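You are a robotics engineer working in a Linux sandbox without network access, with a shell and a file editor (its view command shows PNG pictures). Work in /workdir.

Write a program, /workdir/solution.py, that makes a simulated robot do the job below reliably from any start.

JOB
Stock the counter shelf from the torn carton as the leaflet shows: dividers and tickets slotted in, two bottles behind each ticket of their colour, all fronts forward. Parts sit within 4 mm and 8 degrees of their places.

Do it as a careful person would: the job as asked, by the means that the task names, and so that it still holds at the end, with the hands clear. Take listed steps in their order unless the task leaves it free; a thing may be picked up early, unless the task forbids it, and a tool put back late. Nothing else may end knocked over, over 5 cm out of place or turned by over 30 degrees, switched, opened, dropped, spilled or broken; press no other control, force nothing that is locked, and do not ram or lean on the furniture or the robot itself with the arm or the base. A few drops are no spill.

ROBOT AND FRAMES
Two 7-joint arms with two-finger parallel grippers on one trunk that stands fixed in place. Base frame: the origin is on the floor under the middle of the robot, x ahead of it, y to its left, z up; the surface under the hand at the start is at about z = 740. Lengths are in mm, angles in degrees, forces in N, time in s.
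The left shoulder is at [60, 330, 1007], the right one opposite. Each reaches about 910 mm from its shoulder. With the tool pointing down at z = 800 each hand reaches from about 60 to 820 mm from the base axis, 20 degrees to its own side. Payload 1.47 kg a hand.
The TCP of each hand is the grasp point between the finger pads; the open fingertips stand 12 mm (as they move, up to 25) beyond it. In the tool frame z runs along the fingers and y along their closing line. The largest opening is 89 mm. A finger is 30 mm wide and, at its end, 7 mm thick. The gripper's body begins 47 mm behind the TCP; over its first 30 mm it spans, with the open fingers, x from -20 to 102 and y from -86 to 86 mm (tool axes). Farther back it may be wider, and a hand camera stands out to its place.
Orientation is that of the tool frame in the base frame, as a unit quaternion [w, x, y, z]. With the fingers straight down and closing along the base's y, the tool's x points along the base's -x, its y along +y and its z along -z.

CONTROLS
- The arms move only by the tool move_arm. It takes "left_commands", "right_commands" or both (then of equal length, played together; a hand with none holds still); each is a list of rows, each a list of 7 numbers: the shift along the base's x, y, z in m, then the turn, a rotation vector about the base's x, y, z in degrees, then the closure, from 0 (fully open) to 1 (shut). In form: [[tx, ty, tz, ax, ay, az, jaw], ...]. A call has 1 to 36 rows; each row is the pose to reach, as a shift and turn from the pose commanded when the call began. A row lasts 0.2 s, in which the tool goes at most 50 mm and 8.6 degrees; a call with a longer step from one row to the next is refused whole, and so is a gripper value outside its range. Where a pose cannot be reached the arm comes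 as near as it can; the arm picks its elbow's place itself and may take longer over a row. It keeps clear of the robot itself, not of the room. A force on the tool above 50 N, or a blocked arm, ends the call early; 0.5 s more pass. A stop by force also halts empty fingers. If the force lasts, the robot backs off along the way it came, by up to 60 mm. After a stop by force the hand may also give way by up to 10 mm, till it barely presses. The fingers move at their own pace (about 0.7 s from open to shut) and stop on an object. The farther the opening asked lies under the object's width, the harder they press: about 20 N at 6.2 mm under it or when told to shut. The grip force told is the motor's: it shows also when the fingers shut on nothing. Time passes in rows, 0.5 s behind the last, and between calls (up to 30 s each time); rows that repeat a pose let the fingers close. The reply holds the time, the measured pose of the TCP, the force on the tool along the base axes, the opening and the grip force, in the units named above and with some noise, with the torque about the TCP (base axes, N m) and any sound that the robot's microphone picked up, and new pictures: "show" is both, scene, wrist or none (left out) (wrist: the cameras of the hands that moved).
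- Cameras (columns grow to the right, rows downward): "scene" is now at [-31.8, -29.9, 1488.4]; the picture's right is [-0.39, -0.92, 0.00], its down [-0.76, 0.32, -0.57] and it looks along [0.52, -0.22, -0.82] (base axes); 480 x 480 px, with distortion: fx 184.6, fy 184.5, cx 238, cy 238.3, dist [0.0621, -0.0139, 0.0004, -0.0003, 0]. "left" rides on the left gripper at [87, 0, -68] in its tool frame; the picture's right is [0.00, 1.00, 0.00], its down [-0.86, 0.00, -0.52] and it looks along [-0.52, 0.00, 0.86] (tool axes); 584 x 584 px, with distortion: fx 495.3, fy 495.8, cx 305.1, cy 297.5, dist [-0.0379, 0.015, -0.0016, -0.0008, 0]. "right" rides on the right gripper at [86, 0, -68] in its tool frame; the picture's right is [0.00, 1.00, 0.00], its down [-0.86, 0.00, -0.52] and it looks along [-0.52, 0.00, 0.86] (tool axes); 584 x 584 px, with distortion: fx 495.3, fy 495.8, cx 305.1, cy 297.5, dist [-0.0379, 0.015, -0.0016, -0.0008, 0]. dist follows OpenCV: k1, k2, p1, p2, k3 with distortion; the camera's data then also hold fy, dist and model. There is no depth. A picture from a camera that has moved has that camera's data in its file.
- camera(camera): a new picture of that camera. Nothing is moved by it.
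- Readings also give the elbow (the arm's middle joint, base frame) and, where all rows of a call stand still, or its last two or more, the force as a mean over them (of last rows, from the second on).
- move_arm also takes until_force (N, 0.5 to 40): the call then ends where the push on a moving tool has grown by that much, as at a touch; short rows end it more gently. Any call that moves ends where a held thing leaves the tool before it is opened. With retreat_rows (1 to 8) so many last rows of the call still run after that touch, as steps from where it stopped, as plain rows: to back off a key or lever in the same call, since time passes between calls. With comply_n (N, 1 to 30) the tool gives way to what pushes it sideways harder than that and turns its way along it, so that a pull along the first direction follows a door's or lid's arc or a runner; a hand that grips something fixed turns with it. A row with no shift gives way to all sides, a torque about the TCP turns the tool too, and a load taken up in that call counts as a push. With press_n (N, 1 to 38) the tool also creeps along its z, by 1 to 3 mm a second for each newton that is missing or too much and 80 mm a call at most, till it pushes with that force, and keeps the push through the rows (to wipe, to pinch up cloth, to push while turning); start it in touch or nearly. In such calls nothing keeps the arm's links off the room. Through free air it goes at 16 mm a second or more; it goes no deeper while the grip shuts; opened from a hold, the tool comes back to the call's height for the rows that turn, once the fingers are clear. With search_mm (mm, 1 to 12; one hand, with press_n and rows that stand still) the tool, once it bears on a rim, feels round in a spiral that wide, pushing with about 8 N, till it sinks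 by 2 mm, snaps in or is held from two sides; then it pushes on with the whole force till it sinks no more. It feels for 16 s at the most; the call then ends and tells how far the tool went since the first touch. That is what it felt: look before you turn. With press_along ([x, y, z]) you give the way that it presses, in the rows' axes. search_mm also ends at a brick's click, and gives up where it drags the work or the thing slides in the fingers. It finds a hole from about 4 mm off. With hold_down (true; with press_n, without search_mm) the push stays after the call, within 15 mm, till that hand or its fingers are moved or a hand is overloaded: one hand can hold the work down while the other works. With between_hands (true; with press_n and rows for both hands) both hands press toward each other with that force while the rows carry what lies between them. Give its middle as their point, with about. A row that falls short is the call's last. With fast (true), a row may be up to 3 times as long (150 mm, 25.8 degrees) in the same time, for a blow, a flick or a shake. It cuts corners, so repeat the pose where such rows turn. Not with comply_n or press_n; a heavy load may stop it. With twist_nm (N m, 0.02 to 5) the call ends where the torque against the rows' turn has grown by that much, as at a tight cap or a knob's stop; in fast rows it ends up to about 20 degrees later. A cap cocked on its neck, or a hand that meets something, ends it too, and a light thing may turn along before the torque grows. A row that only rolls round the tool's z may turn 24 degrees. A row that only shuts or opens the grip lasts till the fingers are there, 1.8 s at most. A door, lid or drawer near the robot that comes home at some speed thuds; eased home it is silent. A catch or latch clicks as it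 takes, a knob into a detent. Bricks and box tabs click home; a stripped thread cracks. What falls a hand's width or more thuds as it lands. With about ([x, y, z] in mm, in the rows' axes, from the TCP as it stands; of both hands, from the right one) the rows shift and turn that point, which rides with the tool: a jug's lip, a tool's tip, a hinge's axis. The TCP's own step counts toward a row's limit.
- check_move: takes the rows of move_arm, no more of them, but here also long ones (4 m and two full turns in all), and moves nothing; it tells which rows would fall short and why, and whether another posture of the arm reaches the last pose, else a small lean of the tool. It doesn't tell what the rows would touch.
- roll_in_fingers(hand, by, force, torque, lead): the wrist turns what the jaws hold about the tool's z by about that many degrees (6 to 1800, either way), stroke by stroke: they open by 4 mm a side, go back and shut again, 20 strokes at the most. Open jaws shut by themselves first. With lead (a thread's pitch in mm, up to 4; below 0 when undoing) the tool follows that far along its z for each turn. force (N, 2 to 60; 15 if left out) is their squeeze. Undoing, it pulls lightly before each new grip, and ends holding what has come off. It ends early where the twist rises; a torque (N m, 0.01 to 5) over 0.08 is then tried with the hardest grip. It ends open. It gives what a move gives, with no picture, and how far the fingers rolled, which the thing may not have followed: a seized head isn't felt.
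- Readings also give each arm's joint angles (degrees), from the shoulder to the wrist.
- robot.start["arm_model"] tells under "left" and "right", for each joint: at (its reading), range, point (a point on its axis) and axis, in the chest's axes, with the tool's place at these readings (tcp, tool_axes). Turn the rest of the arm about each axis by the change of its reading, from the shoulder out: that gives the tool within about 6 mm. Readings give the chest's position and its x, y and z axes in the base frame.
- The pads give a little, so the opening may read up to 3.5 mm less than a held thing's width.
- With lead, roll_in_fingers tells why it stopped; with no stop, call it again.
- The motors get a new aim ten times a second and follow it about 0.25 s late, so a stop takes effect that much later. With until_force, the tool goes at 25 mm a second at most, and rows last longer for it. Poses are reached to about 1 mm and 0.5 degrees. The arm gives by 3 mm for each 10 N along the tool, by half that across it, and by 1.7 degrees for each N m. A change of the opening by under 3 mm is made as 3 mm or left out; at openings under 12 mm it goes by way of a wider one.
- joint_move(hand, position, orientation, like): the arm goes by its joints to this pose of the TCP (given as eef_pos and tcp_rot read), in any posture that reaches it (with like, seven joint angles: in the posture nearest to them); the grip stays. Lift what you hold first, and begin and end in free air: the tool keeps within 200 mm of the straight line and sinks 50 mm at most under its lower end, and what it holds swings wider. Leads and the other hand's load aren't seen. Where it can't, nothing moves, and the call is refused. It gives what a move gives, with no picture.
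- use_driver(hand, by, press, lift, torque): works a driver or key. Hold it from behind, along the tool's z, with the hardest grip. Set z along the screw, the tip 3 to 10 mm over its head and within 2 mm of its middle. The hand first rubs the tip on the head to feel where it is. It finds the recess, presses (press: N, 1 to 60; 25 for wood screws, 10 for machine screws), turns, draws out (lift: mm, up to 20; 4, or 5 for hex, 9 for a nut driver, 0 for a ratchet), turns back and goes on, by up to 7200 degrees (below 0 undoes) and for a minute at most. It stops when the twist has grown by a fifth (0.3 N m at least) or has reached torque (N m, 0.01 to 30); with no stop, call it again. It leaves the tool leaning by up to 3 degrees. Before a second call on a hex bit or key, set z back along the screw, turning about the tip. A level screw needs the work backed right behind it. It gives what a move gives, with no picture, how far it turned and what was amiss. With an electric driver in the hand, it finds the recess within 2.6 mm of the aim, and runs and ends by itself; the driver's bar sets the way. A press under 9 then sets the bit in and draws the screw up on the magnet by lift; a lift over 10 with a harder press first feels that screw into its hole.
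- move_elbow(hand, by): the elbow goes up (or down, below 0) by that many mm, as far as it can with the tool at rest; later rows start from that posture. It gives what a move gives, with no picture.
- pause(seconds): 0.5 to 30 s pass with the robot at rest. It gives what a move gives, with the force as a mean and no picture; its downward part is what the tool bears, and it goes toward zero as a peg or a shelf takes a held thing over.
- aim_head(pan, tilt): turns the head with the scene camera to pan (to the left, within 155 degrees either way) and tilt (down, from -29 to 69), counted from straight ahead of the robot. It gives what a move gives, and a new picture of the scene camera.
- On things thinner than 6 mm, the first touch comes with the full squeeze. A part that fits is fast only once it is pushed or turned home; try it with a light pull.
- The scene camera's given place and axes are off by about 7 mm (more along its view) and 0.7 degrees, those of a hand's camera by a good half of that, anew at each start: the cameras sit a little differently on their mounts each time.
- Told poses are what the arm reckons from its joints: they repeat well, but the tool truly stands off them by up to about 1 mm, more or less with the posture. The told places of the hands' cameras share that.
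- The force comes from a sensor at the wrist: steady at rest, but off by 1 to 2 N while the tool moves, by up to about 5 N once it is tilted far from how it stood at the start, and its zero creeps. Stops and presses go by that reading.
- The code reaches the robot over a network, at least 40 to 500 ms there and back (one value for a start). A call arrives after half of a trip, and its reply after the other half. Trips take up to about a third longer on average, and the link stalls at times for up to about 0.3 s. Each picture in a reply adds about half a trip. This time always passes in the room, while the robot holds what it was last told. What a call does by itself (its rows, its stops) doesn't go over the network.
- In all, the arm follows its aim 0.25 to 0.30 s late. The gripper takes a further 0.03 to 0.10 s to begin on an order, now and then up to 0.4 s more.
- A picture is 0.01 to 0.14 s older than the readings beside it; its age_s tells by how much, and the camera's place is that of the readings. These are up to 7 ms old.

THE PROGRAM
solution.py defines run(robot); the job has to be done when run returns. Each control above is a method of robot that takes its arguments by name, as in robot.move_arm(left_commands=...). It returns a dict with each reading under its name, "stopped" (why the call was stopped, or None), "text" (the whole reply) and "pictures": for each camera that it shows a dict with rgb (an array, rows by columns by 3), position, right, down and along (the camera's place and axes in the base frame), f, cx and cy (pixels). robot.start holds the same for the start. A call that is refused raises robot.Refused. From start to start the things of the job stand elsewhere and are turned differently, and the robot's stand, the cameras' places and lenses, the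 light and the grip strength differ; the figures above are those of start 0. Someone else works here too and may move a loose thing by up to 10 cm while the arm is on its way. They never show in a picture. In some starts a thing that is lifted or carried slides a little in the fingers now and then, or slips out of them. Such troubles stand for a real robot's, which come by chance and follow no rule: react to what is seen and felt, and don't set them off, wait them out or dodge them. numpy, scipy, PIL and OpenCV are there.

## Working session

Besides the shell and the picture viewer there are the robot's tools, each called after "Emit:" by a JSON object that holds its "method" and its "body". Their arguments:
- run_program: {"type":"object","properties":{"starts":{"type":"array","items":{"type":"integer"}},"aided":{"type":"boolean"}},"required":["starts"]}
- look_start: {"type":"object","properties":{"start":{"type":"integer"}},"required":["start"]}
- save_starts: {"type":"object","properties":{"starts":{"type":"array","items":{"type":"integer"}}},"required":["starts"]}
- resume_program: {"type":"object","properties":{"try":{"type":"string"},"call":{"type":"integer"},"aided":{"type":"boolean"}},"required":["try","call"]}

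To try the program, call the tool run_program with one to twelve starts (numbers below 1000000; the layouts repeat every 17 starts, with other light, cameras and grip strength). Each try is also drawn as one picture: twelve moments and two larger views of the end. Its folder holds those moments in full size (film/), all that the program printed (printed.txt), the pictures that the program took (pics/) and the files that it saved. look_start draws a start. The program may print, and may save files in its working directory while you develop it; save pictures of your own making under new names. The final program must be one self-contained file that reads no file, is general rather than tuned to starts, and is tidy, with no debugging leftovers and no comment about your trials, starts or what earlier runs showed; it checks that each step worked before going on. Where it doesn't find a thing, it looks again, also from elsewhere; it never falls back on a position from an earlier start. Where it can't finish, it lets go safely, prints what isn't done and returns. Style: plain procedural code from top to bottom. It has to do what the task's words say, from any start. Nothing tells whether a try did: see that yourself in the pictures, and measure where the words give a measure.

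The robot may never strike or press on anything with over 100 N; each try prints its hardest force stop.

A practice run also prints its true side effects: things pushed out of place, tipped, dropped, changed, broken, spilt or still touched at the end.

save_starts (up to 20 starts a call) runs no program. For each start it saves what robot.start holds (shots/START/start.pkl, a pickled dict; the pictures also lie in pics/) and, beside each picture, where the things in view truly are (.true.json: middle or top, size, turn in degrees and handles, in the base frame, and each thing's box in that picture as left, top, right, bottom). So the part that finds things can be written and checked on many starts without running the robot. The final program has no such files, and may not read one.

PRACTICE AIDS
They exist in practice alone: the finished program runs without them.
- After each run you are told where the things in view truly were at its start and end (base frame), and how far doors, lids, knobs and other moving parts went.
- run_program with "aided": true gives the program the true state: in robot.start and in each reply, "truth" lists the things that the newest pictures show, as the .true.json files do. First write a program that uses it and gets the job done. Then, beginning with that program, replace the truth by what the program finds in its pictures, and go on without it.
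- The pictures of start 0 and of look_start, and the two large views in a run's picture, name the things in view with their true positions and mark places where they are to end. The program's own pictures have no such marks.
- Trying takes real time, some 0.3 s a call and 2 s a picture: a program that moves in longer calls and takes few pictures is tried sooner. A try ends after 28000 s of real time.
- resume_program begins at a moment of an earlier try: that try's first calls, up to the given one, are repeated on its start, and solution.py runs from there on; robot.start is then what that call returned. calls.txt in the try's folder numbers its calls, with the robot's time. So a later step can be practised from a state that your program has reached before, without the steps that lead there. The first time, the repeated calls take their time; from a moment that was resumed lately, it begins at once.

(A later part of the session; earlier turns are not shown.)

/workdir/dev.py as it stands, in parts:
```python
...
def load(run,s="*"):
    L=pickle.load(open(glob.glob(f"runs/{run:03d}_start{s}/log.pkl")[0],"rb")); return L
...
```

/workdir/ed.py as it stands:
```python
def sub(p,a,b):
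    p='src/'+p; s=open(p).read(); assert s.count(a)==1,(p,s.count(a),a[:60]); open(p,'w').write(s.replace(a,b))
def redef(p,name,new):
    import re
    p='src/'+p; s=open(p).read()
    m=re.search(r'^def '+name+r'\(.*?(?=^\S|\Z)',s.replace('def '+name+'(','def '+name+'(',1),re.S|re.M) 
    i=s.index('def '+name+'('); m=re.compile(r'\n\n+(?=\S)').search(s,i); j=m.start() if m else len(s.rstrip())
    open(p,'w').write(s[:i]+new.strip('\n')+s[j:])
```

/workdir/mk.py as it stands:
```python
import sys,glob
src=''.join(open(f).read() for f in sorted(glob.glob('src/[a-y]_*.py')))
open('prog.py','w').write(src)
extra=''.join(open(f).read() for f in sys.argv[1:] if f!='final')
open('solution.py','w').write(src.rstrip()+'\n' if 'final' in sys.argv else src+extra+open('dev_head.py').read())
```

```bash
cd /workdir && cat src/f_travel.py src/g_looking.py src/h_planning.py
```

```text
# ------------------------------------------------------------------ keeping clear of things

MAP_CORNER = np.array([0, -1100])
MAP_SIZE = np.array([1200, 1700])
WALLS = (440.0, -605.0)  # the back and right walls, from the middle of the shelf


def relief(things):
    """The height of the highest thing over each square millimetre of the table."""
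    heights = np.full(MAP_SIZE, table_height(), np.float32)
    boxes = boxes_of(things)
    for box, ends in zip(boxes, corners(boxes)[..., :2]):
        (x0, y0), (x1, y1) = (np.clip(end - MAP_CORNER, 0, MAP_SIZE).astype(int) for end in (ends.min(0), ends.max(0) + 1))
        start = (lattice(np.arange(x0, x1) + MAP_CORNER[0], np.arange(y0, y1) + MAP_CORNER[1], [0.0])[:, :, 0] - box[3]) @ box[:3].T
        low, high = ((side * box[4] - start) / (box[:3, 2] + 1e-9) for side in (-1, 1))
        enter, leave = np.minimum(low, high).max(2), np.maximum(low, high).min(2)
        heights[x0:x1, y0:y1] = np.maximum(heights[x0:x1, y0:y1], np.where(enter < leave, leave, 0))
    return heights


def widened(heights, margin):
    return cv2.dilate(heights, np.ones((2 * margin + 1, 2 * margin + 1), np.uint8))


def height_at(heights, points):
    cells = np.clip(np.round(points[..., :2]) - MAP_CORNER, 0, MAP_SIZE - 1).astype(int)
    return heights[cells[..., 0], cells[..., 1]]


def skin_of(boxes, spacing):
    """Points all over the faces of the boxes."""
    points = []
    for box in boxes:
        grid = lattice(*(np.linspace(-1, 1, int(2 * half / spacing) + 2) for half in box[4])).reshape(-1, 3)
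        points.append(box[3] + (grid[abs(grid).max(1) == 1] * box[4]) @ box[:3])
    return np.concatenate(points)


@functools.cache
def hand_points(width):
    return np.concatenate([skin_of(finger_boxes(width), 5), skin_of(PALM_BOXES, 8)])


def headroom(pose, points, heights):
    """How far the points, carried by the tool at this pose, are above the relief."""
    points = apply(pose, points)
    if world["shelf"]["pose"] is not None:
        x, y, _ = apply(inverse(world["shelf"]["pose"]), points).T
        if x.max() > WALLS[0] or y.min() < WALLS[1]:
            return -np.inf
    return (points[:, 2] - height_at(heights, points)).min()


def route(end, points, heights, bow):
    """Up, across in a bow and down again, just so high that the points stay above the relief."""
    start = world["commanded"]
    aside = heading(bearing(end[:3, 3] - start[:3, 3] + X * 0.1) + 90)
    level = min(start[2, 3], end[2, 3])
    while level < 1260:
        first, last = (shifted(pose, Z * max(0, level - pose[2, 3])) for pose in (start, end))
        line = [first] + between(first, last)
        across = [shifted(pose, aside * bow * np.sin(t)) for pose, t in zip(line, np.linspace(0, np.pi, len(line)))]
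        up, across, down = ([eased(pose, pose[:3, 3]) for pose in leg] for leg in (between(start, first), across, between(last, end)))
        lack = -min(headroom(pose, points, heights) for pose in across)
        if min(pose[0, 3] for pose in across) < min(start[0, 3], end[0, 3], TABLE_FRONT + 90) - 1:
            return None
        if lack <= 0:
            return up + across + across[-1:] + down[:-1] + [end]
        level += min(lack + 3, 60)
    return None


def travel(end, width=None, load=None):
    """Take the hand, and what it holds, over everything to the pose. Returns what move returns."""
    heights = widened(relief(others(load)), 16)
    points = hand_points(round(max(width or 0, opening())))
    if load is not None:
        points = np.concatenate([points, skin_of(placed(load["shape"]["boxes"], inverse(load["grip"])), 8)])
    floor = table_height() + (140 if load is None or load["kind"] == "bottle" else 0)
    bows = (0, 70, -70, 140, -140)
    routes = (route(end, points, np.maximum(heights, floor) + 32, bow) for bow in bows)
    routes = (poses for poses in routes if poses)
    if load is None:
        poses = next(routes, None)
    else:
        poses = min(routes, default=None, key=lambda poses: np.sum(
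            1 + ((height_at(heights, np.array(poses)[:, :3, 3]) - table_height()) / 45) ** 2))
    return move(poses, width) if poses else "short"


# ------------------------------------------------------------------ looking

# Places of the hand for an overview (x, y, yaw). Those on the right are counted from the shelf's y.
LEFT_OUTLOOKS = ((450, -200, -20), (380, 120, -30), (450, 150, -60), (410, -80, -90), (380, -110, -60), (580, -110, -60), (450, -140, -100))
RIGHT_OUTLOOKS = ((600, -200, -120), (640, -290, -160), (560, -60, -200), (630, -80, -250), (410, -280, -270), (340, -300, -310),
                  (480, -360, -330), (560, -360, -320))
LEAST_SCORE = {"shelf": 0.7, "rack": 0.3, "carton": 0.3, "leaflet": 0.2}


def snapshot():
    return view_from(world["robot"].camera(camera="right")["pictures"]["right"])


def look_from(poses):
    views = []
    for pose in poses:
        travel(pose, WIDE_OPEN)
        views.append(snapshot())
        raise_elbow()
    return views


def outlooks(places, shift):
    poses = [frame((x + shift[0], y + shift[1], 1150), tool_rotation(yaw, -Y * 9)) for x, y, yaw in places]
    return [eased(pose, pose[:3, 3]) for pose in poses]


def overview(shift=(0, 0)):
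    """Views of the whole table. The shelf is found on the way, as it tells where the wall is."""
    views = look_from(outlooks(LEFT_OUTLOOKS, shift))
    if world["shelf"]["pose"] is None:
        score, pose = locate("shelf", views)
        if score < LEAST_SCORE["shelf"]:
            return views
        world["shelf"]["pose"] = pose
    return views + look_from(outlooks(RIGHT_OUTLOOKS, (shift[0], world["shelf"]["pose"][1, 3] + shift[1])))


def find_fixtures():
    """Find shelf, rack, carton and leaflet. Returns the views, or None if one stays unfound."""
    views = []
    for shift in ((0, 0), (60, 50), (-30, -50)):
        views += overview(shift)
        for kind in MARKS:
            score, pose = locate(kind, views)
            world[kind]["pose"] = pose if score > LEAST_SCORE[kind] else None
        if all(world[kind]["pose"] is not None for kind in MARKS):
            return views
    return None


def calibrate():
    """Fit the shelf, the rack and the camera's seat from close by. Returns the views, or None on a poor fit."""
    shelf, rack = world["shelf"], world["rack"]
    views = []
    for aside in (0, -25):
        views += look_from([viewpoint(apply(thing["pose"], (x, 0, 35)), yaw + aside, 31, 340) for thing, x, yaw in (
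            (shelf, 0, -250), (shelf, -20, -170), (shelf, -20, -90), (shelf, 0, -20), (rack, 0, -10), (rack, 0, -90), (rack, 0, -170))])
        for stages in (((4, 14), (4, 8)), ((3, 4), (3, 0), (2, 0), (2, 0)), ()):
            for plate, pose in zip(parts("divider") + parts("ticket"), socket_poses("divider") + socket_poses("ticket")):
                plate["pose"] = pose
            fit([shelf, rack], views, stages, calibrate=True)
        if min(edge_support(shelf, views), edge_support(rack, views)) > SURE:
            return views
    return None


def read_tickets(views):
    """Give each ticket in the rack the colour that it shows."""
    tickets = parts("ticket")
    shares = np.zeros((len(tickets), len(LANES)))
    for (i, ticket), (j, colour) in itertools.product(enumerate(tickets), enumerate(LANES)):
        ticket["colour"] = colour
        shares[i, j] = colour_support(ticket, showing(ticket, views))
    for i, j in zip(*optimize.linear_sum_assignment(-shares)):
        tickets[i]["colour"] = list(LANES)[j]


def find_bottles(views):
    voxels = voxels_of(views)
    for upright, bottle in itertools.product((True, False), parts("bottle")):
        if bottle["pose"] is None:
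            search_bottle(bottle, views, voxels, upright)


def vantages(part):
    """Three viewpoints: one that shows a face of the part well, and two that are as unlike it as can be."""
    middle = middle_of(part)
    points = apply(part["pose"], part["shape"]["mesh"][1:-1, 2::5].reshape(-1, 3))
    boxes, heights = boxes_of(others(part)), widened(relief(others()), 16)
    poses = [viewpoint(middle, yaw, tilt, 300) for yaw, tilt in itertools.product(range(0, 360, 15), (20, 35, 50, 60))]
    poses = [pose for pose in poses if reachable(pose) and headroom(pose, hand_points(WIDE_OPEN), heights) > 32]
    if not poses:
        return []
    eyes = np.array([apply(pose, LENS) for pose in poses])
    sights = unit(eyes - middle)
    frontal = sights @ -part["pose"][:3, 1]
    merit = (0.4 + abs(frontal)) * np.array([1.1 - screened(eye, points, boxes).mean() for eye in eyes])
    chosen = [np.argmax(merit * (1 + 0.2 * np.sign(frontal)))]
    for _ in range(2):
        chosen.append(np.argmax(merit * np.linalg.norm(sights[:, None] - sights[chosen], axis=2).min(1)))
    poses = sorted((poses[i] for i in chosen), key=lambda pose: yaw_and_swing(pose)[0])
    now, low, high = (yaw_and_swing(pose)[0] for pose in (world["commanded"], poses[0], poses[-1]))
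    return poses if abs(now - low) < abs(now - high) else poses[::-1]


def inspect(part):
    """Look at the part from close by and bring its pose and facing up to date. False if it is not there."""
    part["views"] = look_from(vantages(part))
    if refit(part, part["views"]) < SURE:
        return False
    read_facing(part, part["views"])
    return True


# ------------------------------------------------------------------ choosing a grip

HOVER = 80.0
TICKET_DROP = 7.0  # the fingers do not fit beside a ticket's slot, so it is let go this far above its seat
FAIR_COST = {"divider": 35, "ticket": 20, "bottle": 34}
ROOM = ((6, 20, 0), (4, 14, 3), (2, 9, 7), (1, 7, 11))  # margin round the fingers, their opening beyond the part, cost
PADS = {  # closing axis, middle of the pads on the part (x, z), cost
    "bottle": [(Y, 0, z, cost) for z, cost in ((87, 0), (95, 1), (75, 3), (102, 5), (110, 11), (122, 18), (137, 26))]
    + [(X, 0, z, cost) for z, cost in ((75, 25), (87, 26), (60, 26), (100, 30), (40, 34), (120, 40))],
    "divider": [(Y, x, z, abs(x) / 2 + abs(z - 30) / 2) for x in (0, -20, 20, -45, 45, -62, 62) for z in (30, 38, 46, 18, 56, 2)]
    + [(Z, x, 29, 30 + abs(x) / 3) for x in (0, -15, 15, -30, 30, -42, 42)],
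    "ticket": [(Y, x, z, abs(x) / 2 + min(2 * abs(z - 33), 24)) for x in (0, -12, 12, -25, 25) for z in (31, 33, 35, 37, 40, 43, 21, 10, 0)]
    + [(X, 0, z, 30 + abs(z - 28) / 2) for z in (28, 21, 35, 14, 7)] + [(Z, x, 21.5, 34 + abs(x) / 2) for x in (0, -9, 9, -17, 17)],
}
# How far below the middle of a lying part the fingers reach when they take it by its sides, and the cost.
DEPTHS = {"bottle": ((11, 0), (5, 6)), "divider": ((4, 0), (1, 4)), "ticket": ((4, 0), (1, 4))}


def width_at(part, axis, height):
    mesh = part["shape"]["mesh"][1:-1]
    if axis[2]:
        return part["shape"]["height"]
    return 2 * np.interp(height + np.array([-12, 0, 12]), mesh[:, 0, 2], (mesh @ axis).max(1)).max()


def grips(part):
    """The ways to take the part from above, cheapest first.

    Each has the tool's pose on the part once it is held (grip) and before the fingers have
    turned it straight (entry), the part's width between the pads and the gap needed to get there.
    """
    found, up = [], part["pose"][2, :3]
    lying = abs(up[1]) > 0.6
    for axis, x, z, cost in PADS[part["kind"]]:
        width, by_faces = width_at(part, axis, z), bool(axis[1])
        twists = (0,)
        if part["kind"] == "bottle":
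            twists = (0, -15, 15, -30, 30) if by_faces and tilt_of(up) < 1 else (0, -25, 25) if abs(up[2]) < 0.15 else twists
        depths = DEPTHS[part["kind"]] if lying and not by_faces else ((np.inf, 0),) * (by_faces or part["kind"] == "bottle")
        if abs(axis @ up) > 0.9:
            continue
        ways = [turn(axis, angle) @ (-Y if axis[2] else -Z) for angle in range(-180, 180, 5)]
        for way, flip, twist, (depth, shallowness) in itertools.product([way for way in ways if tilt_of(Z * -(way @ up)) < 66], (-1, 1), twists, depths):
            rotation = np.c_[np.cross(flip * axis, way), flip * axis, way]
            excess = max(0, 12 * abs(way[1]) + 14 * abs(rotation[1, 0]) - depth)
            grip = frame((x, excess * np.sign(up[1]), z) + way * (12 - fingertip(width)), rotation)
            found.append(dict(cost=cost + abs(twist) + shallowness + (tilt_of(Z * -(way @ up)) / 12) ** 2, grip=grip,
                              entry=turned_about(grip, turn(up, twist), Z * z), width=width, gap=width + abs(twist) * 0.75,
                              exact=by_faces and not twist, edgewise=not by_faces and part["kind"] != "bottle"))
    return sorted(found, key=lambda choice: choice["cost"])


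def strain(pose, rise):
    """How awkward it is for the arm to be at the pose, to come to it along the fingers, and to rise from it."""
    if not (reachable(pose) and reachable(pose @ frame(-Z * HOVER)) and reachable(shifted(pose, Z * rise))):
        return np.inf
    return max(0, 280 - stretch(pose)) / 10 + max(0, abs(yaw_and_swing(pose)[0] - azimuth(pose[:3, 3]) + 168) - 110) / 8


def room_for(pose, gap, width, maps):
    """The cost of the best room that the fingers have at the pose, and how far they may open there."""
    for (_, extra, cost), heights in zip(ROOM, maps):
        opened = round(min(gap + extra, WIDE_OPEN))
        if all(headroom(pose @ frame(-Z * back), hand_points(jaws), heights) > 0.8
               for back, jaws in ((0, opened), (0, round(width)), (HOVER / 2, opened), (HOVER, opened))):
            return cost, opened
    return np.inf, None


def plan_for(part, goals, exact, ignored=()):
    """The cheapest way to take the part to one of the goals (cost, pose), or None."""
    if not goals:
        return None
    heights = relief(others(part, *ignored))
    maps = [widened(heights, margin) for margin, _, _ in ROOM]
    body, palm = grown(part["shape"]["boxes"], 3), skin_of(PALM_BOXES[:3], 10)
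    drop = TICKET_DROP if exact and part["kind"] == "ticket" and not is_near(part, goals[0][1]) else 0
    best, least = None, np.inf
    for choice in grips(part):
        if choice["cost"] >= least:
            break
        source = part["pose"] @ choice["entry"]
        cost = choice["cost"] + strain(source, 30)
        if cost >= least or (exact and not choice["exact"]) or within(apply(choice["grip"], palm), body).any():
            continue
        tightness, opened = room_for(source, choice["gap"], choice["width"], maps)
        for goal_cost, goal in goals if cost + tightness < least else []:
            target = shifted(goal @ choice["grip"], Z * drop)
            lean = tilt_of(-target[:3, 2])
            total = cost + tightness + goal_cost + (lean / 12) ** 2
            if total < least and lean < (50 if exact else 66):
                total += strain(target, 90)
                if total < least:
                    crowding, released = room_for(target, choice["gap"], choice["width"], maps)
                    if total + crowding < least:
                        least = total + crowding
                        best = dict(choice, cost=least, opened=opened, released=released, goal=goal, target=target)
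    return best


def parking_spots(part, room):
    """A few free spots on the table, away from shelf and rack and well within reach, each with its cost."""
    spots = lattice(np.arange(TABLE_FRONT + 50 + room, 720, 20), np.arange(-800, 260, 20), [table_height()]).reshape(-1, 3)
    span = np.linalg.norm((spots - SHOULDER)[:, :2], axis=1)
    heights, fixtures = relief(others(part)), relief([world["shelf"], world["rack"]])
    costs = np.linalg.norm(spots - middle_of(part), axis=1) / 80 + np.maximum(0, 380 - span) / 20
    for margin, cost, relevant in ((room, np.inf, heights), (room + 25, 6, heights), (90, 8, fixtures), (130, 3, fixtures)):
        costs[height_at(widened(relevant, margin), spots) > table_height() + 1] += cost
    costs[(span > 650) | (apply(inverse(world["shelf"]["pose"]), spots)[:, 1] < WALLS[1] + 130)] = np.inf
    return [(costs[i], spots[i]) for i in np.argsort(costs)[:25:5]]


def standing_goals(part, quarter_turns=(0,)):
    """Where the part can be stood and taken up again: a bottle on the table, a plate in a free socket of the rack."""
    if part["kind"] == "bottle":
        return [(cost + abs(heading(yaw)[1]), standing(*spot, yaw)) for cost, spot in parking_spots(part, 45) for yaw in range(0, 360, 30)]
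    half_width, _, half_height = part["shape"]["boxes"][0, 4]
    stances = [frame(Z * (half_width if quarters else half_height), turn(Z, yaw) @ turn(Y, 90 * quarters)) @ frame(-Z * half_height)
               for quarters in quarter_turns for yaw in (0, 180)]
    return [(max(0, np.linalg.norm((socket[:3, 3] - SHOULDER)[:2]) - 660) / 5, socket @ stance) for socket in free_sockets(part) for stance in stances]


def lying_goals(part):
    """Where the part can be laid on the table: on a face or, a bottle, on its narrow side. The side that is up now stays up."""
    half, up = (corners(part["shape"]["boxes"]).max((0, 1)) * (1, 1, 0.5)), part["pose"][2, :3]
    stances = [frame(Z * half[1], turn(X, np.copysign(90, up[1])))]
    if part["kind"] == "bottle" and abs(up[0]) > 0.5:
        stances.append(frame(Z * half[0], turn(Y, np.copysign(90, -up[0]))))
    return [(cost, standing(*spot, yaw) @ stance @ frame(-Z * half[2]))
            for cost, spot in parking_spots(part, 42 if part["kind"] == "ticket" else 80)[:3:2] for stance in stances for yaw in range(0, 360, 45)]


def leading_to(part, goals, further):
    """Those of the goals from which one of the further goals can be reached, with that move's cost added."""
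    plans = [plan_for(dict(part, pose=pose), further, False, [part] + parts("bottle")) for _, pose in goals]
    return [(cost + plan["cost"], pose) for (cost, pose), plan in zip(goals, plans) if plan]


def stages(part, place):
    """The goals for the part's next move, best first: its place, else stances from which it can be gripped better.

    Each comes with whether it is the place itself, and the cost from which the next ones are preferred.
    """
    direct = place is not None and part["faced"]
    if direct:
        yield goals_at(place, part), True, np.inf if is_near(part, place["pose"]) else FAIR_COST[part["kind"]] + 15 * part["moves"]
    goals = standing_goals(part)
    yield goals, False, np.inf
    if direct:
        yield goals_at(place, part), True, np.inf
    if not plan_for(part, [(0, shifted(part["pose"], Z * 10))], False, parts("bottle")):
        return
    if part["kind"] != "bottle":
        stances = standing_goals(part, (-1, 1))
        on_end = leading_to(part, stances, goals)
        yield on_end, False, np.inf
        yield leading_to(part, [stance for stance in stances if not any(stance[1] is pose for _, pose in on_end)], on_end), False, np.inf
        goals = goals + [(cost + 40, pose) for cost, pose in on_end]
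    yield leading_to(part, lying_goals(part), goals), False, np.inf


def ways_out(part, heights):
    """The straight shifts by which a fallen part can slide to a more open spot within reach, best first."""
    middle, skin = middle_of(part), skin_of(placed(grown(part["shape"]["boxes"], -1.5), part["pose"]), 6)
    room = cv2.distanceTransform(np.uint8(heights < floor_under(middle) + 10), cv2.DIST_L2, 3)

    def merit(shift):
        x, y, _ = middle + shift
        to_wall = apply(inverse(world["shelf"]["pose"]), middle + shift)[1] - WALLS[1]
        return min(height_at(room, middle + shift), to_wall, x - TABLE_FRONT, 125) - max(0, np.hypot(x - SHOULDER[0], y - SHOULDER[1]) - 640)

    def caught(shift):
        return np.sum(height_at(heights, skin + shift) > skin[:, 2] + 1)

    ways = []
    for way in range(0, 360, 10):
        shifts = list(itertools.takewhile(lambda shift: caught(shift) <= caught(0), np.outer(np.arange(5, 250, 5), heading(way))))
        ways += [max(shifts[4:], key=lambda shift: merit(shift) - np.linalg.norm(shift) / 12)] if shifts[4:] else []
    return sorted(ways, key=lambda shift: np.linalg.norm(shift) / 12 - merit(shift))


def drag_plan(part):
    """The pose in which the shut fingers press on top of a fallen part, and the shift that takes it into the open. None if there is none."""
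    heights = relief(others(part))
    own, near = relief([part]), widened(heights, 3)
    spots = apply(part["pose"], np.outer((0.47, 0.3, 0.65, 0.12, 0.88), Z) * part["shape"]["height"])
    spots[:, 2] = height_at(widened(own, 3), spots)
    for shift in ways_out(part, heights)[:12]:
        for spot, lean, yaw in itertools.product(spots, (0, 15, 30, 45, 60), range(0, 360, 15)):
            rotation = turn(heading(azimuth(spot) - 90), lean) @ tool_rotation(azimuth(spot) - 180 + wrapped(yaw))
            start = frame(spot, rotation) @ frame(-Z * fingertip(0))
            path = [shifted(start, Z * 50)] + [shifted(start, shift * t) for t in np.linspace(0, 1, 8)]
            if all(reachable(pose) and headroom(pose, hand_points(0), near) > 0.5 for pose in path):
                return start, shift
    return None


def shelf_places():
    """What goes where, with the leaflet's step: dividers, tickets, back row, front row."""
    steps = [[("divider", None, standing(0, y, SHELF_FLOOR, 0)) for y in DIVIDER_SLOTS[::-1]],
             [("ticket", colour, standing(TICKET_SLOT[0], y, TICKET_SLOT[1], -90)) for colour, y in LANES.items()]]
    steps += [[("bottle", colour, standing(x, y, SHELF_FLOOR, -90)) for colour, y in LANES.items()] for x in BOTTLE_ROWS]
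    return [dict(step=step, kind=kind, colour=colour, pose=world["shelf"]["pose"] @ pose, tries=0, fittings=0)
            for step, spots in enumerate(steps) for kind, colour, pose in spots]


def offset_from(part, place):
    """How far the part is from the place, in distance and angle. A divider may stand either way round."""
    middle = frame(Z * part["shape"]["height"] / 2)
    turns = (0, 180) if part["kind"] == "divider" else (0,)
    return min((difference(part["pose"] @ standing(0, 0, 0, yaw) @ middle, place["pose"] @ middle) for yaw in turns), key=lambda pair: pair[1])


def goals_at(place, part):
    """Where to set the part down for this place.

    A bottle may be set down short of its place, where the one behind it leaves the fingers more room, and be eased back later.
    """
    if place["kind"] == "divider":
        return [(0, place["pose"] @ standing(0, 0, 0, yaw)) for yaw in (0, 180)]
    if place["kind"] == "ticket":
        return [(0, place["pose"])]
    shorts = (0,) if is_near(part, place["pose"]) else (0, 4, 8, 11)
    return [(min(short, 4 + short / 4), place["pose"] @ frame(-Y * short)) for short in shorts]


def is_near(part, pose):
    """Whether the part can be eased into the pose without being lifted out."""
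    distance, angle = difference(part["pose"], pose)
    if part["kind"] == "bottle":
        return distance < 18 and angle < 30 and tilt_of(part["pose"][:3, 2]) < 1
    return distance < 4 and angle < 14
```

```bash
cd /workdir && cat src/i_handling.py src/y_run.py dev_head.py sh.sh ev.sh
```

```text
# ------------------------------------------------------------------ handling

def withdraw(width):
    """Open the fingers, draw them back and rise over everything."""
    move([], width, hold=3)
    back = world["commanded"] @ frame(-Z * HOVER)
    high = shifted(back, Z * max(0, table_height() + 225 - back[2, 3]))
    move([eased(pose, pose[:3, 3]) for pose in [back] + between(back, high)], step=27)


def take(part, plan):
    """Grip the part, after a last look from just over it. False if it is not held."""
    if travel(part["pose"] @ plan["entry"] @ frame(-Z * HOVER), plan["opened"]):
        return False
    view = snapshot()
    part["views"].append(view)
    refit(part, part["views"])
    print("HOVER", round(edge_support(part, [view]), 2))
    part["doubted"] = edge_support(part, [view]) < 0.45 and not part["doubted"]
    if part["doubted"]:
        return False
    entry = part["pose"] @ plan["entry"]
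    growth = fingertip(plan["width"]) - fingertip(plan["opened"])
    move([entry @ frame(-Z * HOVER), entry @ frame(Z * (growth + 3) * plan["edgewise"])], step=4, until_force=3 if plan["edgewise"] else 5)
    depth = (inverse(entry) @ measured_pose())[2, 3]
    if plan["edgewise"] and depth > -4:
        # The fingertips have found what the plate lies on. They grow longer as they shut, so they back off by that much.
        deeper = frame(Z * (depth - growth))
        plan.update(grip=plan["grip"] @ deeper, target=plan["target"] @ deeper)
        move([entry @ deeper])
        print("EDGE", round(depth - growth, 1))
    if depth > -4:
        move([], 0, hold=3)
        if max(0.8, plan["width"] - 5) < opening() < plan["gap"] + 4:
            part["grip"] = plan["grip"]
            return True
    print("MISS", round(depth, 1), opening())
    withdraw(plan["opened"])
    return False


def lower(part, target):
    """Carry the held part over the target and let it down until it stands. Returns None, or what went amiss."""
    heights = widened(relief(others(part)), 8)
    rise = 32 - headroom(target, skin_of(placed(part["shape"]["boxes"], inverse(part["grip"])), 8), heights)
    clear_of_wall = -3 * world["shelf"]["pose"][:3, 0] * (part["kind"] == "divider")
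    trouble = travel(shifted(target, Z * rise + clear_of_wall), load=part)
    if trouble:
        return trouble
    path = [shifted(target, Z * min(rise, 48) + aside) for aside in (clear_of_wall, 0)]
    trouble = move(path + [shifted(target, -Z * (0 if part["kind"] == "ticket" else 4))], step=3, until_force=4)
    early = measured_pose()[2, 3] - target[2, 3]
    print("DOWN", trouble, round(early, 1))
    if trouble == "touch" and early > (40 if part["kind"] == "bottle" else 2):
        trouble = move([], press_n=8, search_mm=7, press_along=[0, 0, -1])
        world["commanded"] = measured_pose()
        early = measured_pose()[2, 3] - target[2, 3]
        print("SEARCH", trouble, round(early, 1))
    return "lost" if trouble == "lost" else "caught" if early > 40 else None


def drag(part, start, shift):
    """Press lightly on a fallen part with the shut fingers and slide it by the shift."""
    move([], 0, hold=3)
    if not travel(shifted(start, Z * 50), 0):
        if move([shifted(start, -Z * 14)], step=3, until_force=3) == "touch":
            move([shifted(world["commanded"], shift)], step=8, press_n=6, press_along=[0, 0, -1])
            world["commanded"] = measured_pose()
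            part.update(pose=shifted(part["pose"], (measured_pose() - start)[:3, 3] * (1, 1, 0)), moves=part["moves"] + 1)
        move([eased(pose, pose[:3, 3]) for pose in between(world["commanded"], shifted(world["commanded"], Z * 200))], step=27)
    part["views"] = []


def transfer(part, plan):
    """Move the part as planned. Returns "missed", "lost" or "set down"."""
    if not take(part, plan):
        return "missed"
    source, target = world["commanded"], plan["target"]
    if is_near(part, plan["goal"]):
        trouble = move([shifted(source, Z), shifted(target, Z), target], step=2, until_force=10)
    else:
        trouble = lower(part, target)
    if trouble in ("caught", "short", "touch"):
        trouble = lower(part, source)
        plan = dict(plan, goal=source @ inverse(plan["grip"]), released=plan["opened"])
    part["pose"] = (measured_pose() @ inverse(plan["grip"])) if trouble == "lost" else plan["goal"]
    by_body = plan["exact"] and plan["grip"][2, 3] < 130
    part.update(views=[], moves=part["moves"] + 1, squared=trouble is None and (by_body or part["squared"]))
    withdraw(plan["released"])
    return "lost" if trouble == "lost" else "set down"


# ------------------------------------------------------------------ the job

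MOST_TRIES = 14
KINDS = ("divider", "ticket", "bottle")


def suits(part, place):
    return (part["kind"], part["colour"]) == (place["kind"], place["colour"])


def sits_at(part, place):
    """Whether the part is in the place. The aim is well inside the tolerance, and nearer to it after each try."""
    if not (suits(part, place) and part["faced"]):
        return False
    distance, angle = offset_from(part, place)
    allowed = min((1.5 if part["kind"] == "bottle" else 2.2) + 0.4 * place["fittings"], 3.2)
    return distance < allowed and angle < min(3.5 + 0.9 * place["fittings"], 7.7)


def open_places():
    return [place for place in world["places"] if not any(sits_at(part, place) for part in parts(*KINDS))]


def is_loose(part):
    return not any(sits_at(part, place) for place in world["places"])


def forget(part):
    """Give up the part's pose, and note where it was last."""
    world["mishap"] = middle_of(part)
    part.update(pose=None, last_pose=part["pose"], faced=False, evidence=0.0, squared=False, views=[])


def recheck(views):
    """See that each part is still where it was. One that seems to have moved is inspected, and forgotten if it is gone."""
    for part in parts(*KINDS):
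        before = part["pose"]
        if before is None:
            continue
        score = refit(part, showing(part, views))
        distance, angle = offset_from(part, dict(pose=before))
        print("RECHECK", part["kind"], part["colour"], round(score, 2), round(distance, 1), round(angle, 1)) if score < SURE or distance > 1.8 or angle > 6 else None
        if score >= SURE and distance < 1.8 and angle < 6:
            part["pose"] = before
        elif score >= SURE and is_loose(part) and not part["views"] and not part["moves"]:
            continue
        elif not inspect(part):
            forget(part)


def take_stock(spot):
    """Look round the spot and over the whole table, check what is known, and search for all that is missing."""
    spot = np.r_[spot[:2], table_height() + 30]
    views = look_from([viewpoint(spot, yaw, 25, 400) for yaw in azimuth(spot) - np.array([255, 180, 105, 30])]) + overview()
    fit_carton(views)
    recheck(views)
    missing = [part for part in parts(*KINDS) if part["pose"] is None]
    find_bottles(views)
    for part in missing:
        if part["kind"] != "bottle":
            search_plate(part, views, spot)
        part["setbacks"] += part["pose"] is None
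    world["mishap"] = None
    print("STOCK", [(p["kind"], p["colour"], None if p["pose"] is None else (middle_of(p).round().tolist(), round(tilt_of(p["pose"][:3, 2])))) for p in missing])


def blocker_of(part, goals, exact, plan, movable):
    """One of the movable parts without which this part would be much easier to move, or None."""
    ends = np.array([middle_of(part), goals[0][1][:3, 3]])[:, :2]
    gaps = [np.linalg.norm(ends - middle_of(other)[:2], axis=1).min() for other in movable]
    near = [movable[i] for i in np.argsort(gaps) if gaps[i] < 220][:4]
    for count in range(1, len(near) + 1):
        easier = plan_for(part, goals, exact, near[:count])
        if easier and (plan is None or easier["cost"] < plan["cost"] - 12):
            return near[count - 1]
    return None


def advance(part, place=None, depth=0):
    """One move that brings the part to its place, or to where it can be gripped better, or another part out of its way."""
    if not part["views"] and not inspect(part):
        return forget(part)
    if place and sits_at(part, place):
        return
    bottles = [other for other in others(part) if other["kind"] == "bottle"]
    for movable, choices in zip(([bottle for bottle in bottles if is_loose(bottle)], bottles), itertools.tee(stages(part, place))):
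        for goals, exact, limit in choices:
            plan = plan_for(part, goals, exact)
            blocker = blocker_of(part, goals, exact, plan, movable) if goals and depth < 2 and (plan is None or plan["cost"] > 12) else None
            if blocker and (plan is None or not blocker["setbacks"]):
                advance(blocker, None, depth + 1)
                part.update(views=[], setbacks=part["setbacks"] + (blocker["setbacks"] > 0))
                return
            if plan and plan["cost"] < limit:
                print("PLAN", part["kind"], part["colour"], exact, round(plan["cost"], 1), plan["grip"][:3, 3].round(), "lean", round(tilt_of(-(part["pose"] @ plan["entry"])[:3, 2])), round(tilt_of(-(plan["goal"] @ plan["grip"])[:3, 2])), plan["opened"], plan["released"], plan["goal"][:3, 3].round())
                outcome = transfer(part, plan)
                if exact and outcome == "set down":
                    place["fittings"] += 1
                part["setbacks"] = part["setbacks"] + 1 if outcome == "missed" and not part["doubted"] else 0
                if outcome == "lost" or not inspect(part):
                    print("RESULT lost")
                    return forget(part)
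                print("RESULT", outcome, part["faced"], np.round(offset_from(part, place), 1) if place else "")
                return
    print("NOPLAN", part["kind"], part["colour"], middle_of(part).round(), len(_LOG))
    part.update(views=[], setbacks=part["setbacks"] + 1)
    way_out = drag_plan(part) if tilt_of(part["pose"][:3, 2]) > 20 else None
    if way_out:
        print("DRAG", way_out[0][:3, 3].round(), round(tilt_of(-way_out[0][:3, 2])), way_out[1].round())
        drag(part, *way_out)
        if not inspect(part):
            forget(part)
        print("RESULT", None if part["pose"] is None else middle_of(part).round())


def next_job():
    """The next place and the part for it. Within a step of the leaflet, a part that gives trouble waits for the others."""
    jobs = [(place["step"], part["setbacks"], number, np.inf if part["pose"] is None else offset_from(part, place)[0], place, part)
            for number, place in enumerate(open_places()) for part in parts(*KINDS) if suits(part, place) and is_loose(part)]
    return min(jobs, key=lambda job: job[:4])[4:]


def stock_shelf():
    """Fill the open places. False if one of them has to be given up."""
    while open_places():
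        place, part = next_job()
        place["tries"] += 1
        if place["tries"] > MOST_TRIES:
            return False
        if world["mishap"] is not None:
            take_stock(world["mishap"])
        elif part["pose"] is None:
            take_stock((world["carton"]["pose"] if part["last_pose"] is None else part["last_pose"])[:3, 3])
        else:
            advance(part, place)
    return True


def review():
    """Look at the stocked shelf from all round and check each part anew."""
    shelf = world["shelf"]["pose"]
    sides = ((-60, -30), (60, -20), (0, -90), (0, -170), (0, -260))
    recheck(look_from([viewpoint(apply(shelf, (-20, y, 80)), yaw, 40, 380) for y, yaw in sides]))


def finish():
    """Stock the shelf until a review finds all in place, and tell what had to be given up."""
    while stock_shelf():
        review()
        if not open_places():
            break
    for place in open_places():
        print("Not done:", place["colour"] or "a", place["kind"], "is not in its place.")


def run(robot):
    world.update(robot=robot, reply=robot.start, jaw=0.0, mount=np.eye(4), casts=[], mishap=None)
    world.update({kind: new_thing(kind, None) for kind in MARKS}, commanded=measured_pose())
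    world["things"] = [world[kind] for kind in MARKS] + [new_thing(kind, None) for kind in ["divider"] * 3 + ["ticket"] * 4]
    world["things"] += [new_thing("bottle", None, colour) for colour in LANES for _ in range(2)]
    stow_left_arm()
    views = find_fixtures()
    close_views = calibrate() if views else None
    if not close_views:
        print("Nothing is done: the shelf, the rack, the carton or the leaflet was not found.")
        return
    read_tickets(close_views)
    fit_carton(views + close_views)
    find_bottles(views + close_views)
    world["places"] = shelf_places()
    finish()

# ---- development wrapper
import pickle as _pk, time as _tm, traceback as _tb
_LOG = []
class _Rec:
    def __init__(s, r):
        s._r = r; s.start = r.start; s.Refused = r.Refused; s._keep('start', {}, r.start)
    def _keep(s, name, kw, rep):
        d = dict(rep)
        d['pictures'] = {k: {**p, 'rgb': cv2.imencode('.png', p['rgb'])[1]} for k, p in rep.get('pictures', {}).items()}
        d['state'] = ([(t['kind'], t['colour'], t['pose'], t['faced']) for t in world.get('things', [])], world.get('mount'), world.get('commanded'))
        _LOG.append((name, kw, d))
    def __getattr__(s, name):
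        def f(**kw):
            try: rep = getattr(s._r, name)(**kw)
            except s.Refused as e:
                _LOG.append((name, kw, {'refused': str(e)})); print('  REFUSED', name, e); raise
            s._keep(name, kw, rep)
            if 'right_eef_pos' in rep:
                ex = [l[:230].replace('the force on the tool changed by as much as was asked', 'TOUCH').split('; the commanded pose now')[0] for l in rep['text'].split('\n') if not l.startswith(('left_', 'right_', 'chest', 'head', 'time_s', 'right joints', 'stops so far'))]
                print(f"  #{len(_LOG)-1} t{rep['time_s']} {name[:5]} {rep['right_eef_pos']} w{rep['right_gripper_width']} F{rep['right_wrist_force']} j{np.round(rep['right_joint angles']).astype(int).tolist()}", 'PIC' if rep.get('pictures') else '', ex or '')
            elif name == 'check_move' and 'short' in rep['text']: print('  check', rep['text'][:200])
            return rep
        return f
_run = run
def run(robot):
    t = _tm.process_time()
    try: _run(_Rec(robot))
    except Exception: print('CRASH', _tb.format_exc())
    _pk.dump(_LOG, open('log.pkl', 'wb')); print('CPU', round(_tm.process_time() - t)); print('\n' * 3000)
#!/bin/bash
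# summary of a try
grep -v '^$' $1/printed.txt | grep -vE "^  #[0-9]+ .*\] +(PIC )?$|left joints|TOUCH" | sed -e 's/ j\[[^]]*\]//' -e 's/np.float64//g' -e 's/  */ /g' -e 's/\. / /g' -e 's/\.\]/]/g' -e 's/None //' -e 's/set down //' | cut -c1-${2:-200} | awk '/^(DRAG|HOVER|DOWN|FACING|SEARCH|RESULT|EDGE|MISS|CUT)/{printf " | %s",$0; next} /^REVIEW/{if(!r)printf "\nREVIEW"; r=1; $1="";printf " |%s",$0; next} {r=0; printf "\n%s",$0} END{print ""}' | sed -e 's/HOVER/H/' -e 's/RESULT/R/' -e 's/DOWN/D/g' -e 's/^PLAN //'
#!/bin/bash
# only what is unusual in the tries of one run
for d in runs/$1_start*; do echo "== $d"; ./sh.sh $d 300 | python3 -c "
import sys,re
n=0
for l in sys.stdin.read().split('\n'):
    m=re.search(r'R True \[ *([\d.]+) +([\d.]+) *\]',l); h=re.search(r'H ([\d.]+)',l); d=re.search(r'D (touch )?(-?[\d.]+)',l); c=re.search(r'(True|False) ([\d.]+) \[',l)
    if l.startswith('REVIEW'):
        print('REVIEW',' |'.join(x for x in l.split('|')[1:] if (lambda f:f[0]<0.75 or f[1]>2.2 or f[2]>4)([float(v) for v in re.findall(r'[\d.]+',x)]))); continue
    plain=c and h and float(h[1])>0.5 and 'SEARCH' not in l and (not d or abs(float(d[2]))<1.5) and 'R True' in l and (float(c[2])<20 or not d) and (c[1]=='False' or (m and (float(m[1])<2.2 or 7<float(m[1])<12) and float(m[2])<4))
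    if plain: n+=1
    elif l: print(l)
print(n,'plain moves')
"; done
```

```bash
cd /workdir && ls; ls runs/022_start5; grep -n "other arm" runs/022_start5/printed.txt | cut -c1-420; grep -n "#1 " runs/021_start5/printed.txt | cut -c1-600
```

```text
base.py
cal5.pkl
col.py
dev.py
dev_head.py
drops.py
drops2.py
e1.py
ed.py
ev.py
ev.sh
exp1.py
exp2.py
exp3.py
exp4.py
exp5.py
exp_motion.py
f2.py
f3.py
f4.py
faces.pkl
faces.py
fitmodel.py
found.pkl
lay.py
lib.py
m4.pkl
m4b.pkl
mk.py
mkres.py
mont.py
off.py
p.prof
pics
prog.py
runs
sh.sh
shapefit.py
shapes.pkl
shots
solution.py
src
start0
t1.py
t10.py
t11.py
t12.py
t13.py
t14.py
t15.py
t16.py
t17.py
t18.py
t19.py
t2.py
t20.py
t21.py
t22.py
t23.py
t24.py
t25.py
t26.py
t27.py
t3.py
t4.py
t5.py
t6.py
t7.py
t8.py
t9.py
v
calls.txt
film
film.png
log.pkl
pics
printed.txt
solution.py
112:  #143 t1352.6 move_ [302.0, 126.3, 841.8] w71.6 F[-1.4, 1.9, -0.1] j[-94, -55, 169, 68, -30, 104, -39]  ['right hand out of reach, approached as far as the arm can: row 3 (row 3: the arm would meet the other arm; short by 9.0 mm and 0.0 degrees)']
1:  #1 t2.6 move_ [426.4, -180.3, 1065.3] w88.8 F[0.2, 0.4, 0.1] j[83, -27, -48, 117, -20, 83, -139]  ["left joints allow a turn about the tool's z of: [40.0, -360.0]"]
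```

View /workdir/runs/022_start5/film.png

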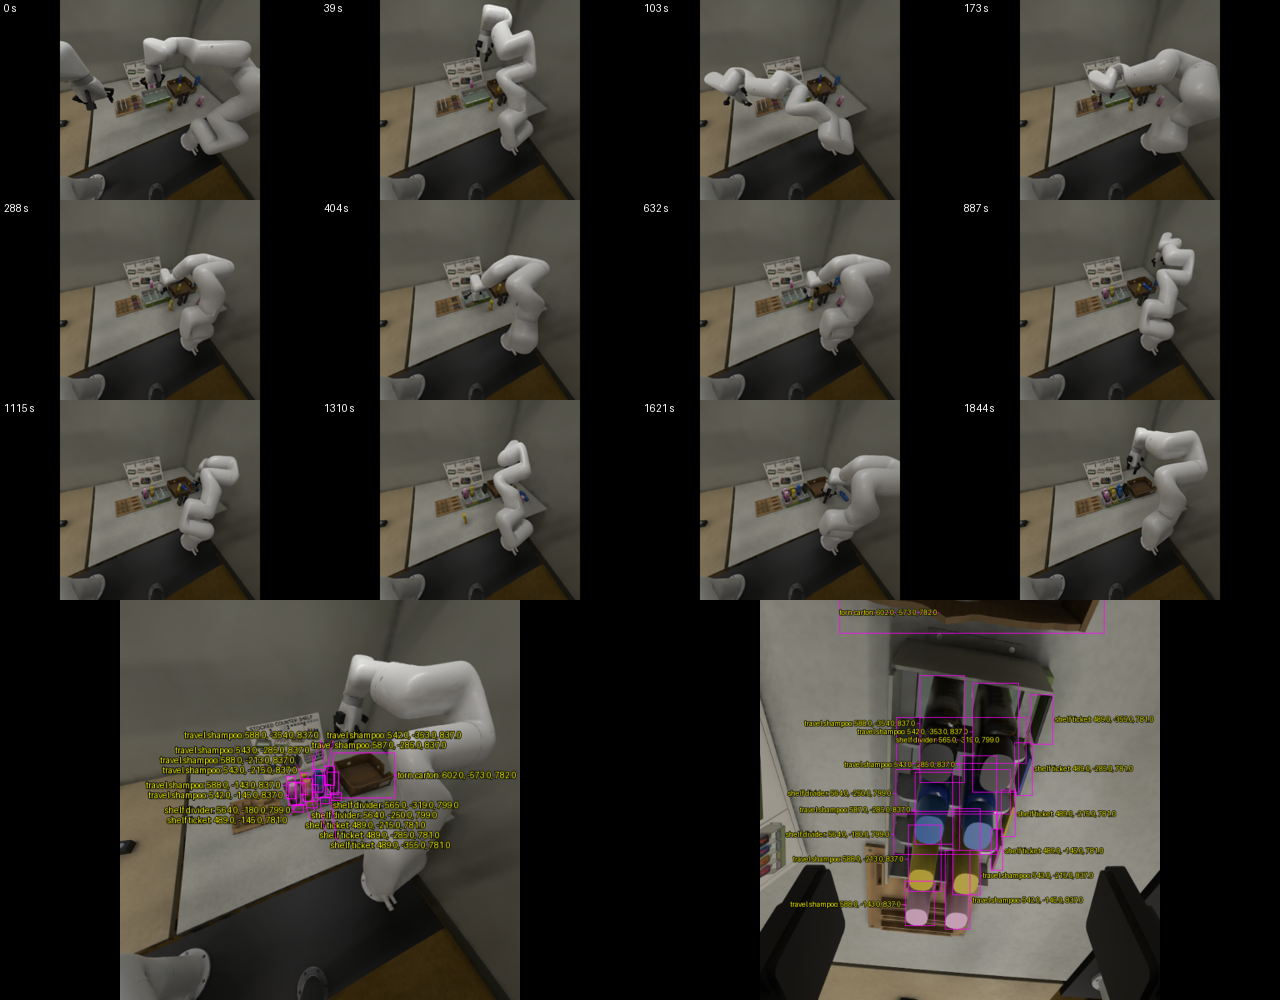

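```bash
cd /workdir && sed -n 100,116p runs/022_start5/printed.txt | cut -c1-260; python3 - <<'E'
import pickle
L=pickle.load(open('runs/021_start5/log.pkl','rb'))
print(L[1][2]['text'][:1500])
E
```

```text
  #132 t1309.6 move_ [610.1, -643.1, 960.5] w88.8 F[0.1, 0.6, 0.1] j[13, 42, -58, 80, 27, 70, 46]  
  #134 t1311.8 joint [610.2, -643.2, 961.3] w88.8 F[-0.2, 0.4, 0.1] j[-27, 29, 0, 81, -11, 66, 68]  
PLAN bottle blue False 74.3 [ 0. 15. 65.] lean 31 60 60 71 [340.  60. 740.]
  #135 t1326.8 move_ [571.2, -617.8, 843.1] w60.0 F[0.7, 1.1, 0.3] j[-62, 25, 31, 118, 32, 23, -85]  
HOVER 0.54
  #137 t1334.6 move_ [611.1, -607.3, 775.1] w60.0 F[0.6, 0.9, 0.4] j[-55, 38, 28, 112, 29, 15, -83]  
  #138 t1336.0 move_ [611.0, -607.4, 775.4] w51.6 F[0.6, 1.1, 0.8] j[-55, 38, 28, 112, 29, 15, -83]  
  #139 t1344.1 move_ [332.8, 73.4, 926.3] w51.6 F[-0.5, 1.9, -1.3] j[-64, -56, 118, 85, -5, 93, -64]  
  #140 t1345.5 move_ [332.8, 72.8, 836.1] w51.6 F[-1.1, 1.8, -1.5] j[-66, -63, 123, 87, 0, 87, -60]  
  #141 t1349.1 move_ [332.4, 72.9, 806.3] w51.6 F[-1.1, 1.3, 0.1] j[-67, -66, 124, 86, 2, 85, -58]  ['stopped in row 15 (right hand): TOUCH']
DOWN touch 1.0
  #142 t1350.5 move_ [332.4, 72.9, 806.3] w71.6 F[-0.9, 1.6, -0.3] j[-67, -66, 124, 86, 2, 85, -58]  
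  #143 t1352.6 move_ [302.0, 126.3, 841.8] w71.6 F[-1.4, 1.9, -0.1] j[-94, -55, 169, 68, -30, 104, -39]  ['right hand out of reach, approached as far as the arm can: row 3 (row 3: the arm would meet the other arm; short by 9.0 mm and 0.0 degrees)']
  #144 t1356.2 move_ [262.3, 192.8, 939.2] w88.8 F[-0.1, 1.3, -0.2] j[-82, -42, 147, 69, -1, 93, -52]  
  #146 t1360.2 joint [262.7, 193.1, 939.0] w88.8 F[-0.3, 1.0, -0.1] j[78, 38, -1, 68, -18, 95, -41]  
  #147 t1365.1 move_ [493.0, 59.6, 939.6] w88.8 F[0.1, 0.1, 0.4] j[40, 50, -13, 48, 25, 107, 32]  
  #149 t1368.7 move_ [415.9, -72.9, 939.9] w88.8 F[0.9, 0.4, 0.5] j[48, -2, -26, 126, 32, 64, 66]  
time_s: 2.6
left_eef_pos: [329.7, 520.0, 1130.0]
left_tcp_rot: [0.001, -0.001, 1.0, -0.002]
left_wrist_force: [0.1, 0.0, 0.2]
left_ft_torque: [0.0, 0.01, 0.0]
left_gripper_width: 88.8
left_grasp_force: 0.2
left_joint angles: [60.0, -63.0, -43.3, 111.0, -42.8, 116.1, -165.5]
left_elbow: [-31.1, 558.9, 1174.1]
right_eef_pos: [426.4, -180.3, 1065.3]
right_tcp_rot: [0.0, 0.0, 1.0, 0.0]
right_wrist_force: [0.2, 0.4, 0.1]
right_ft_torque: [-0.05, 0.04, 0.0]
right_gripper_width: 88.8
right_grasp_force: 0.0
right_joint angles: [83.1, -27.2, -48.4, 116.6, -20.2, 82.7, -139.3]
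right_elbow: [87.1, -437.0, 1283.0]
left joints allow a turn about the tool's z of: [40.0, -360.0]
chest position: [-0.0, -0.1, 1007.0]
chest axes: [[1.0, 0.0, 0.0], [0.0, 1.0, 0.0], [0.0, 0.0, 1.0]]
head pan, tilt: [-22.1, 50.5]
```

```bash
cd /workdir && python3 - <<'E'
from ed import *
sub('h_planning.py','np.arange(-800, 260, 20)','np.arange(-800, 0, 20)')
E
python3 mk.py && python3 -c "import solution"
```

```text
(no output)
```

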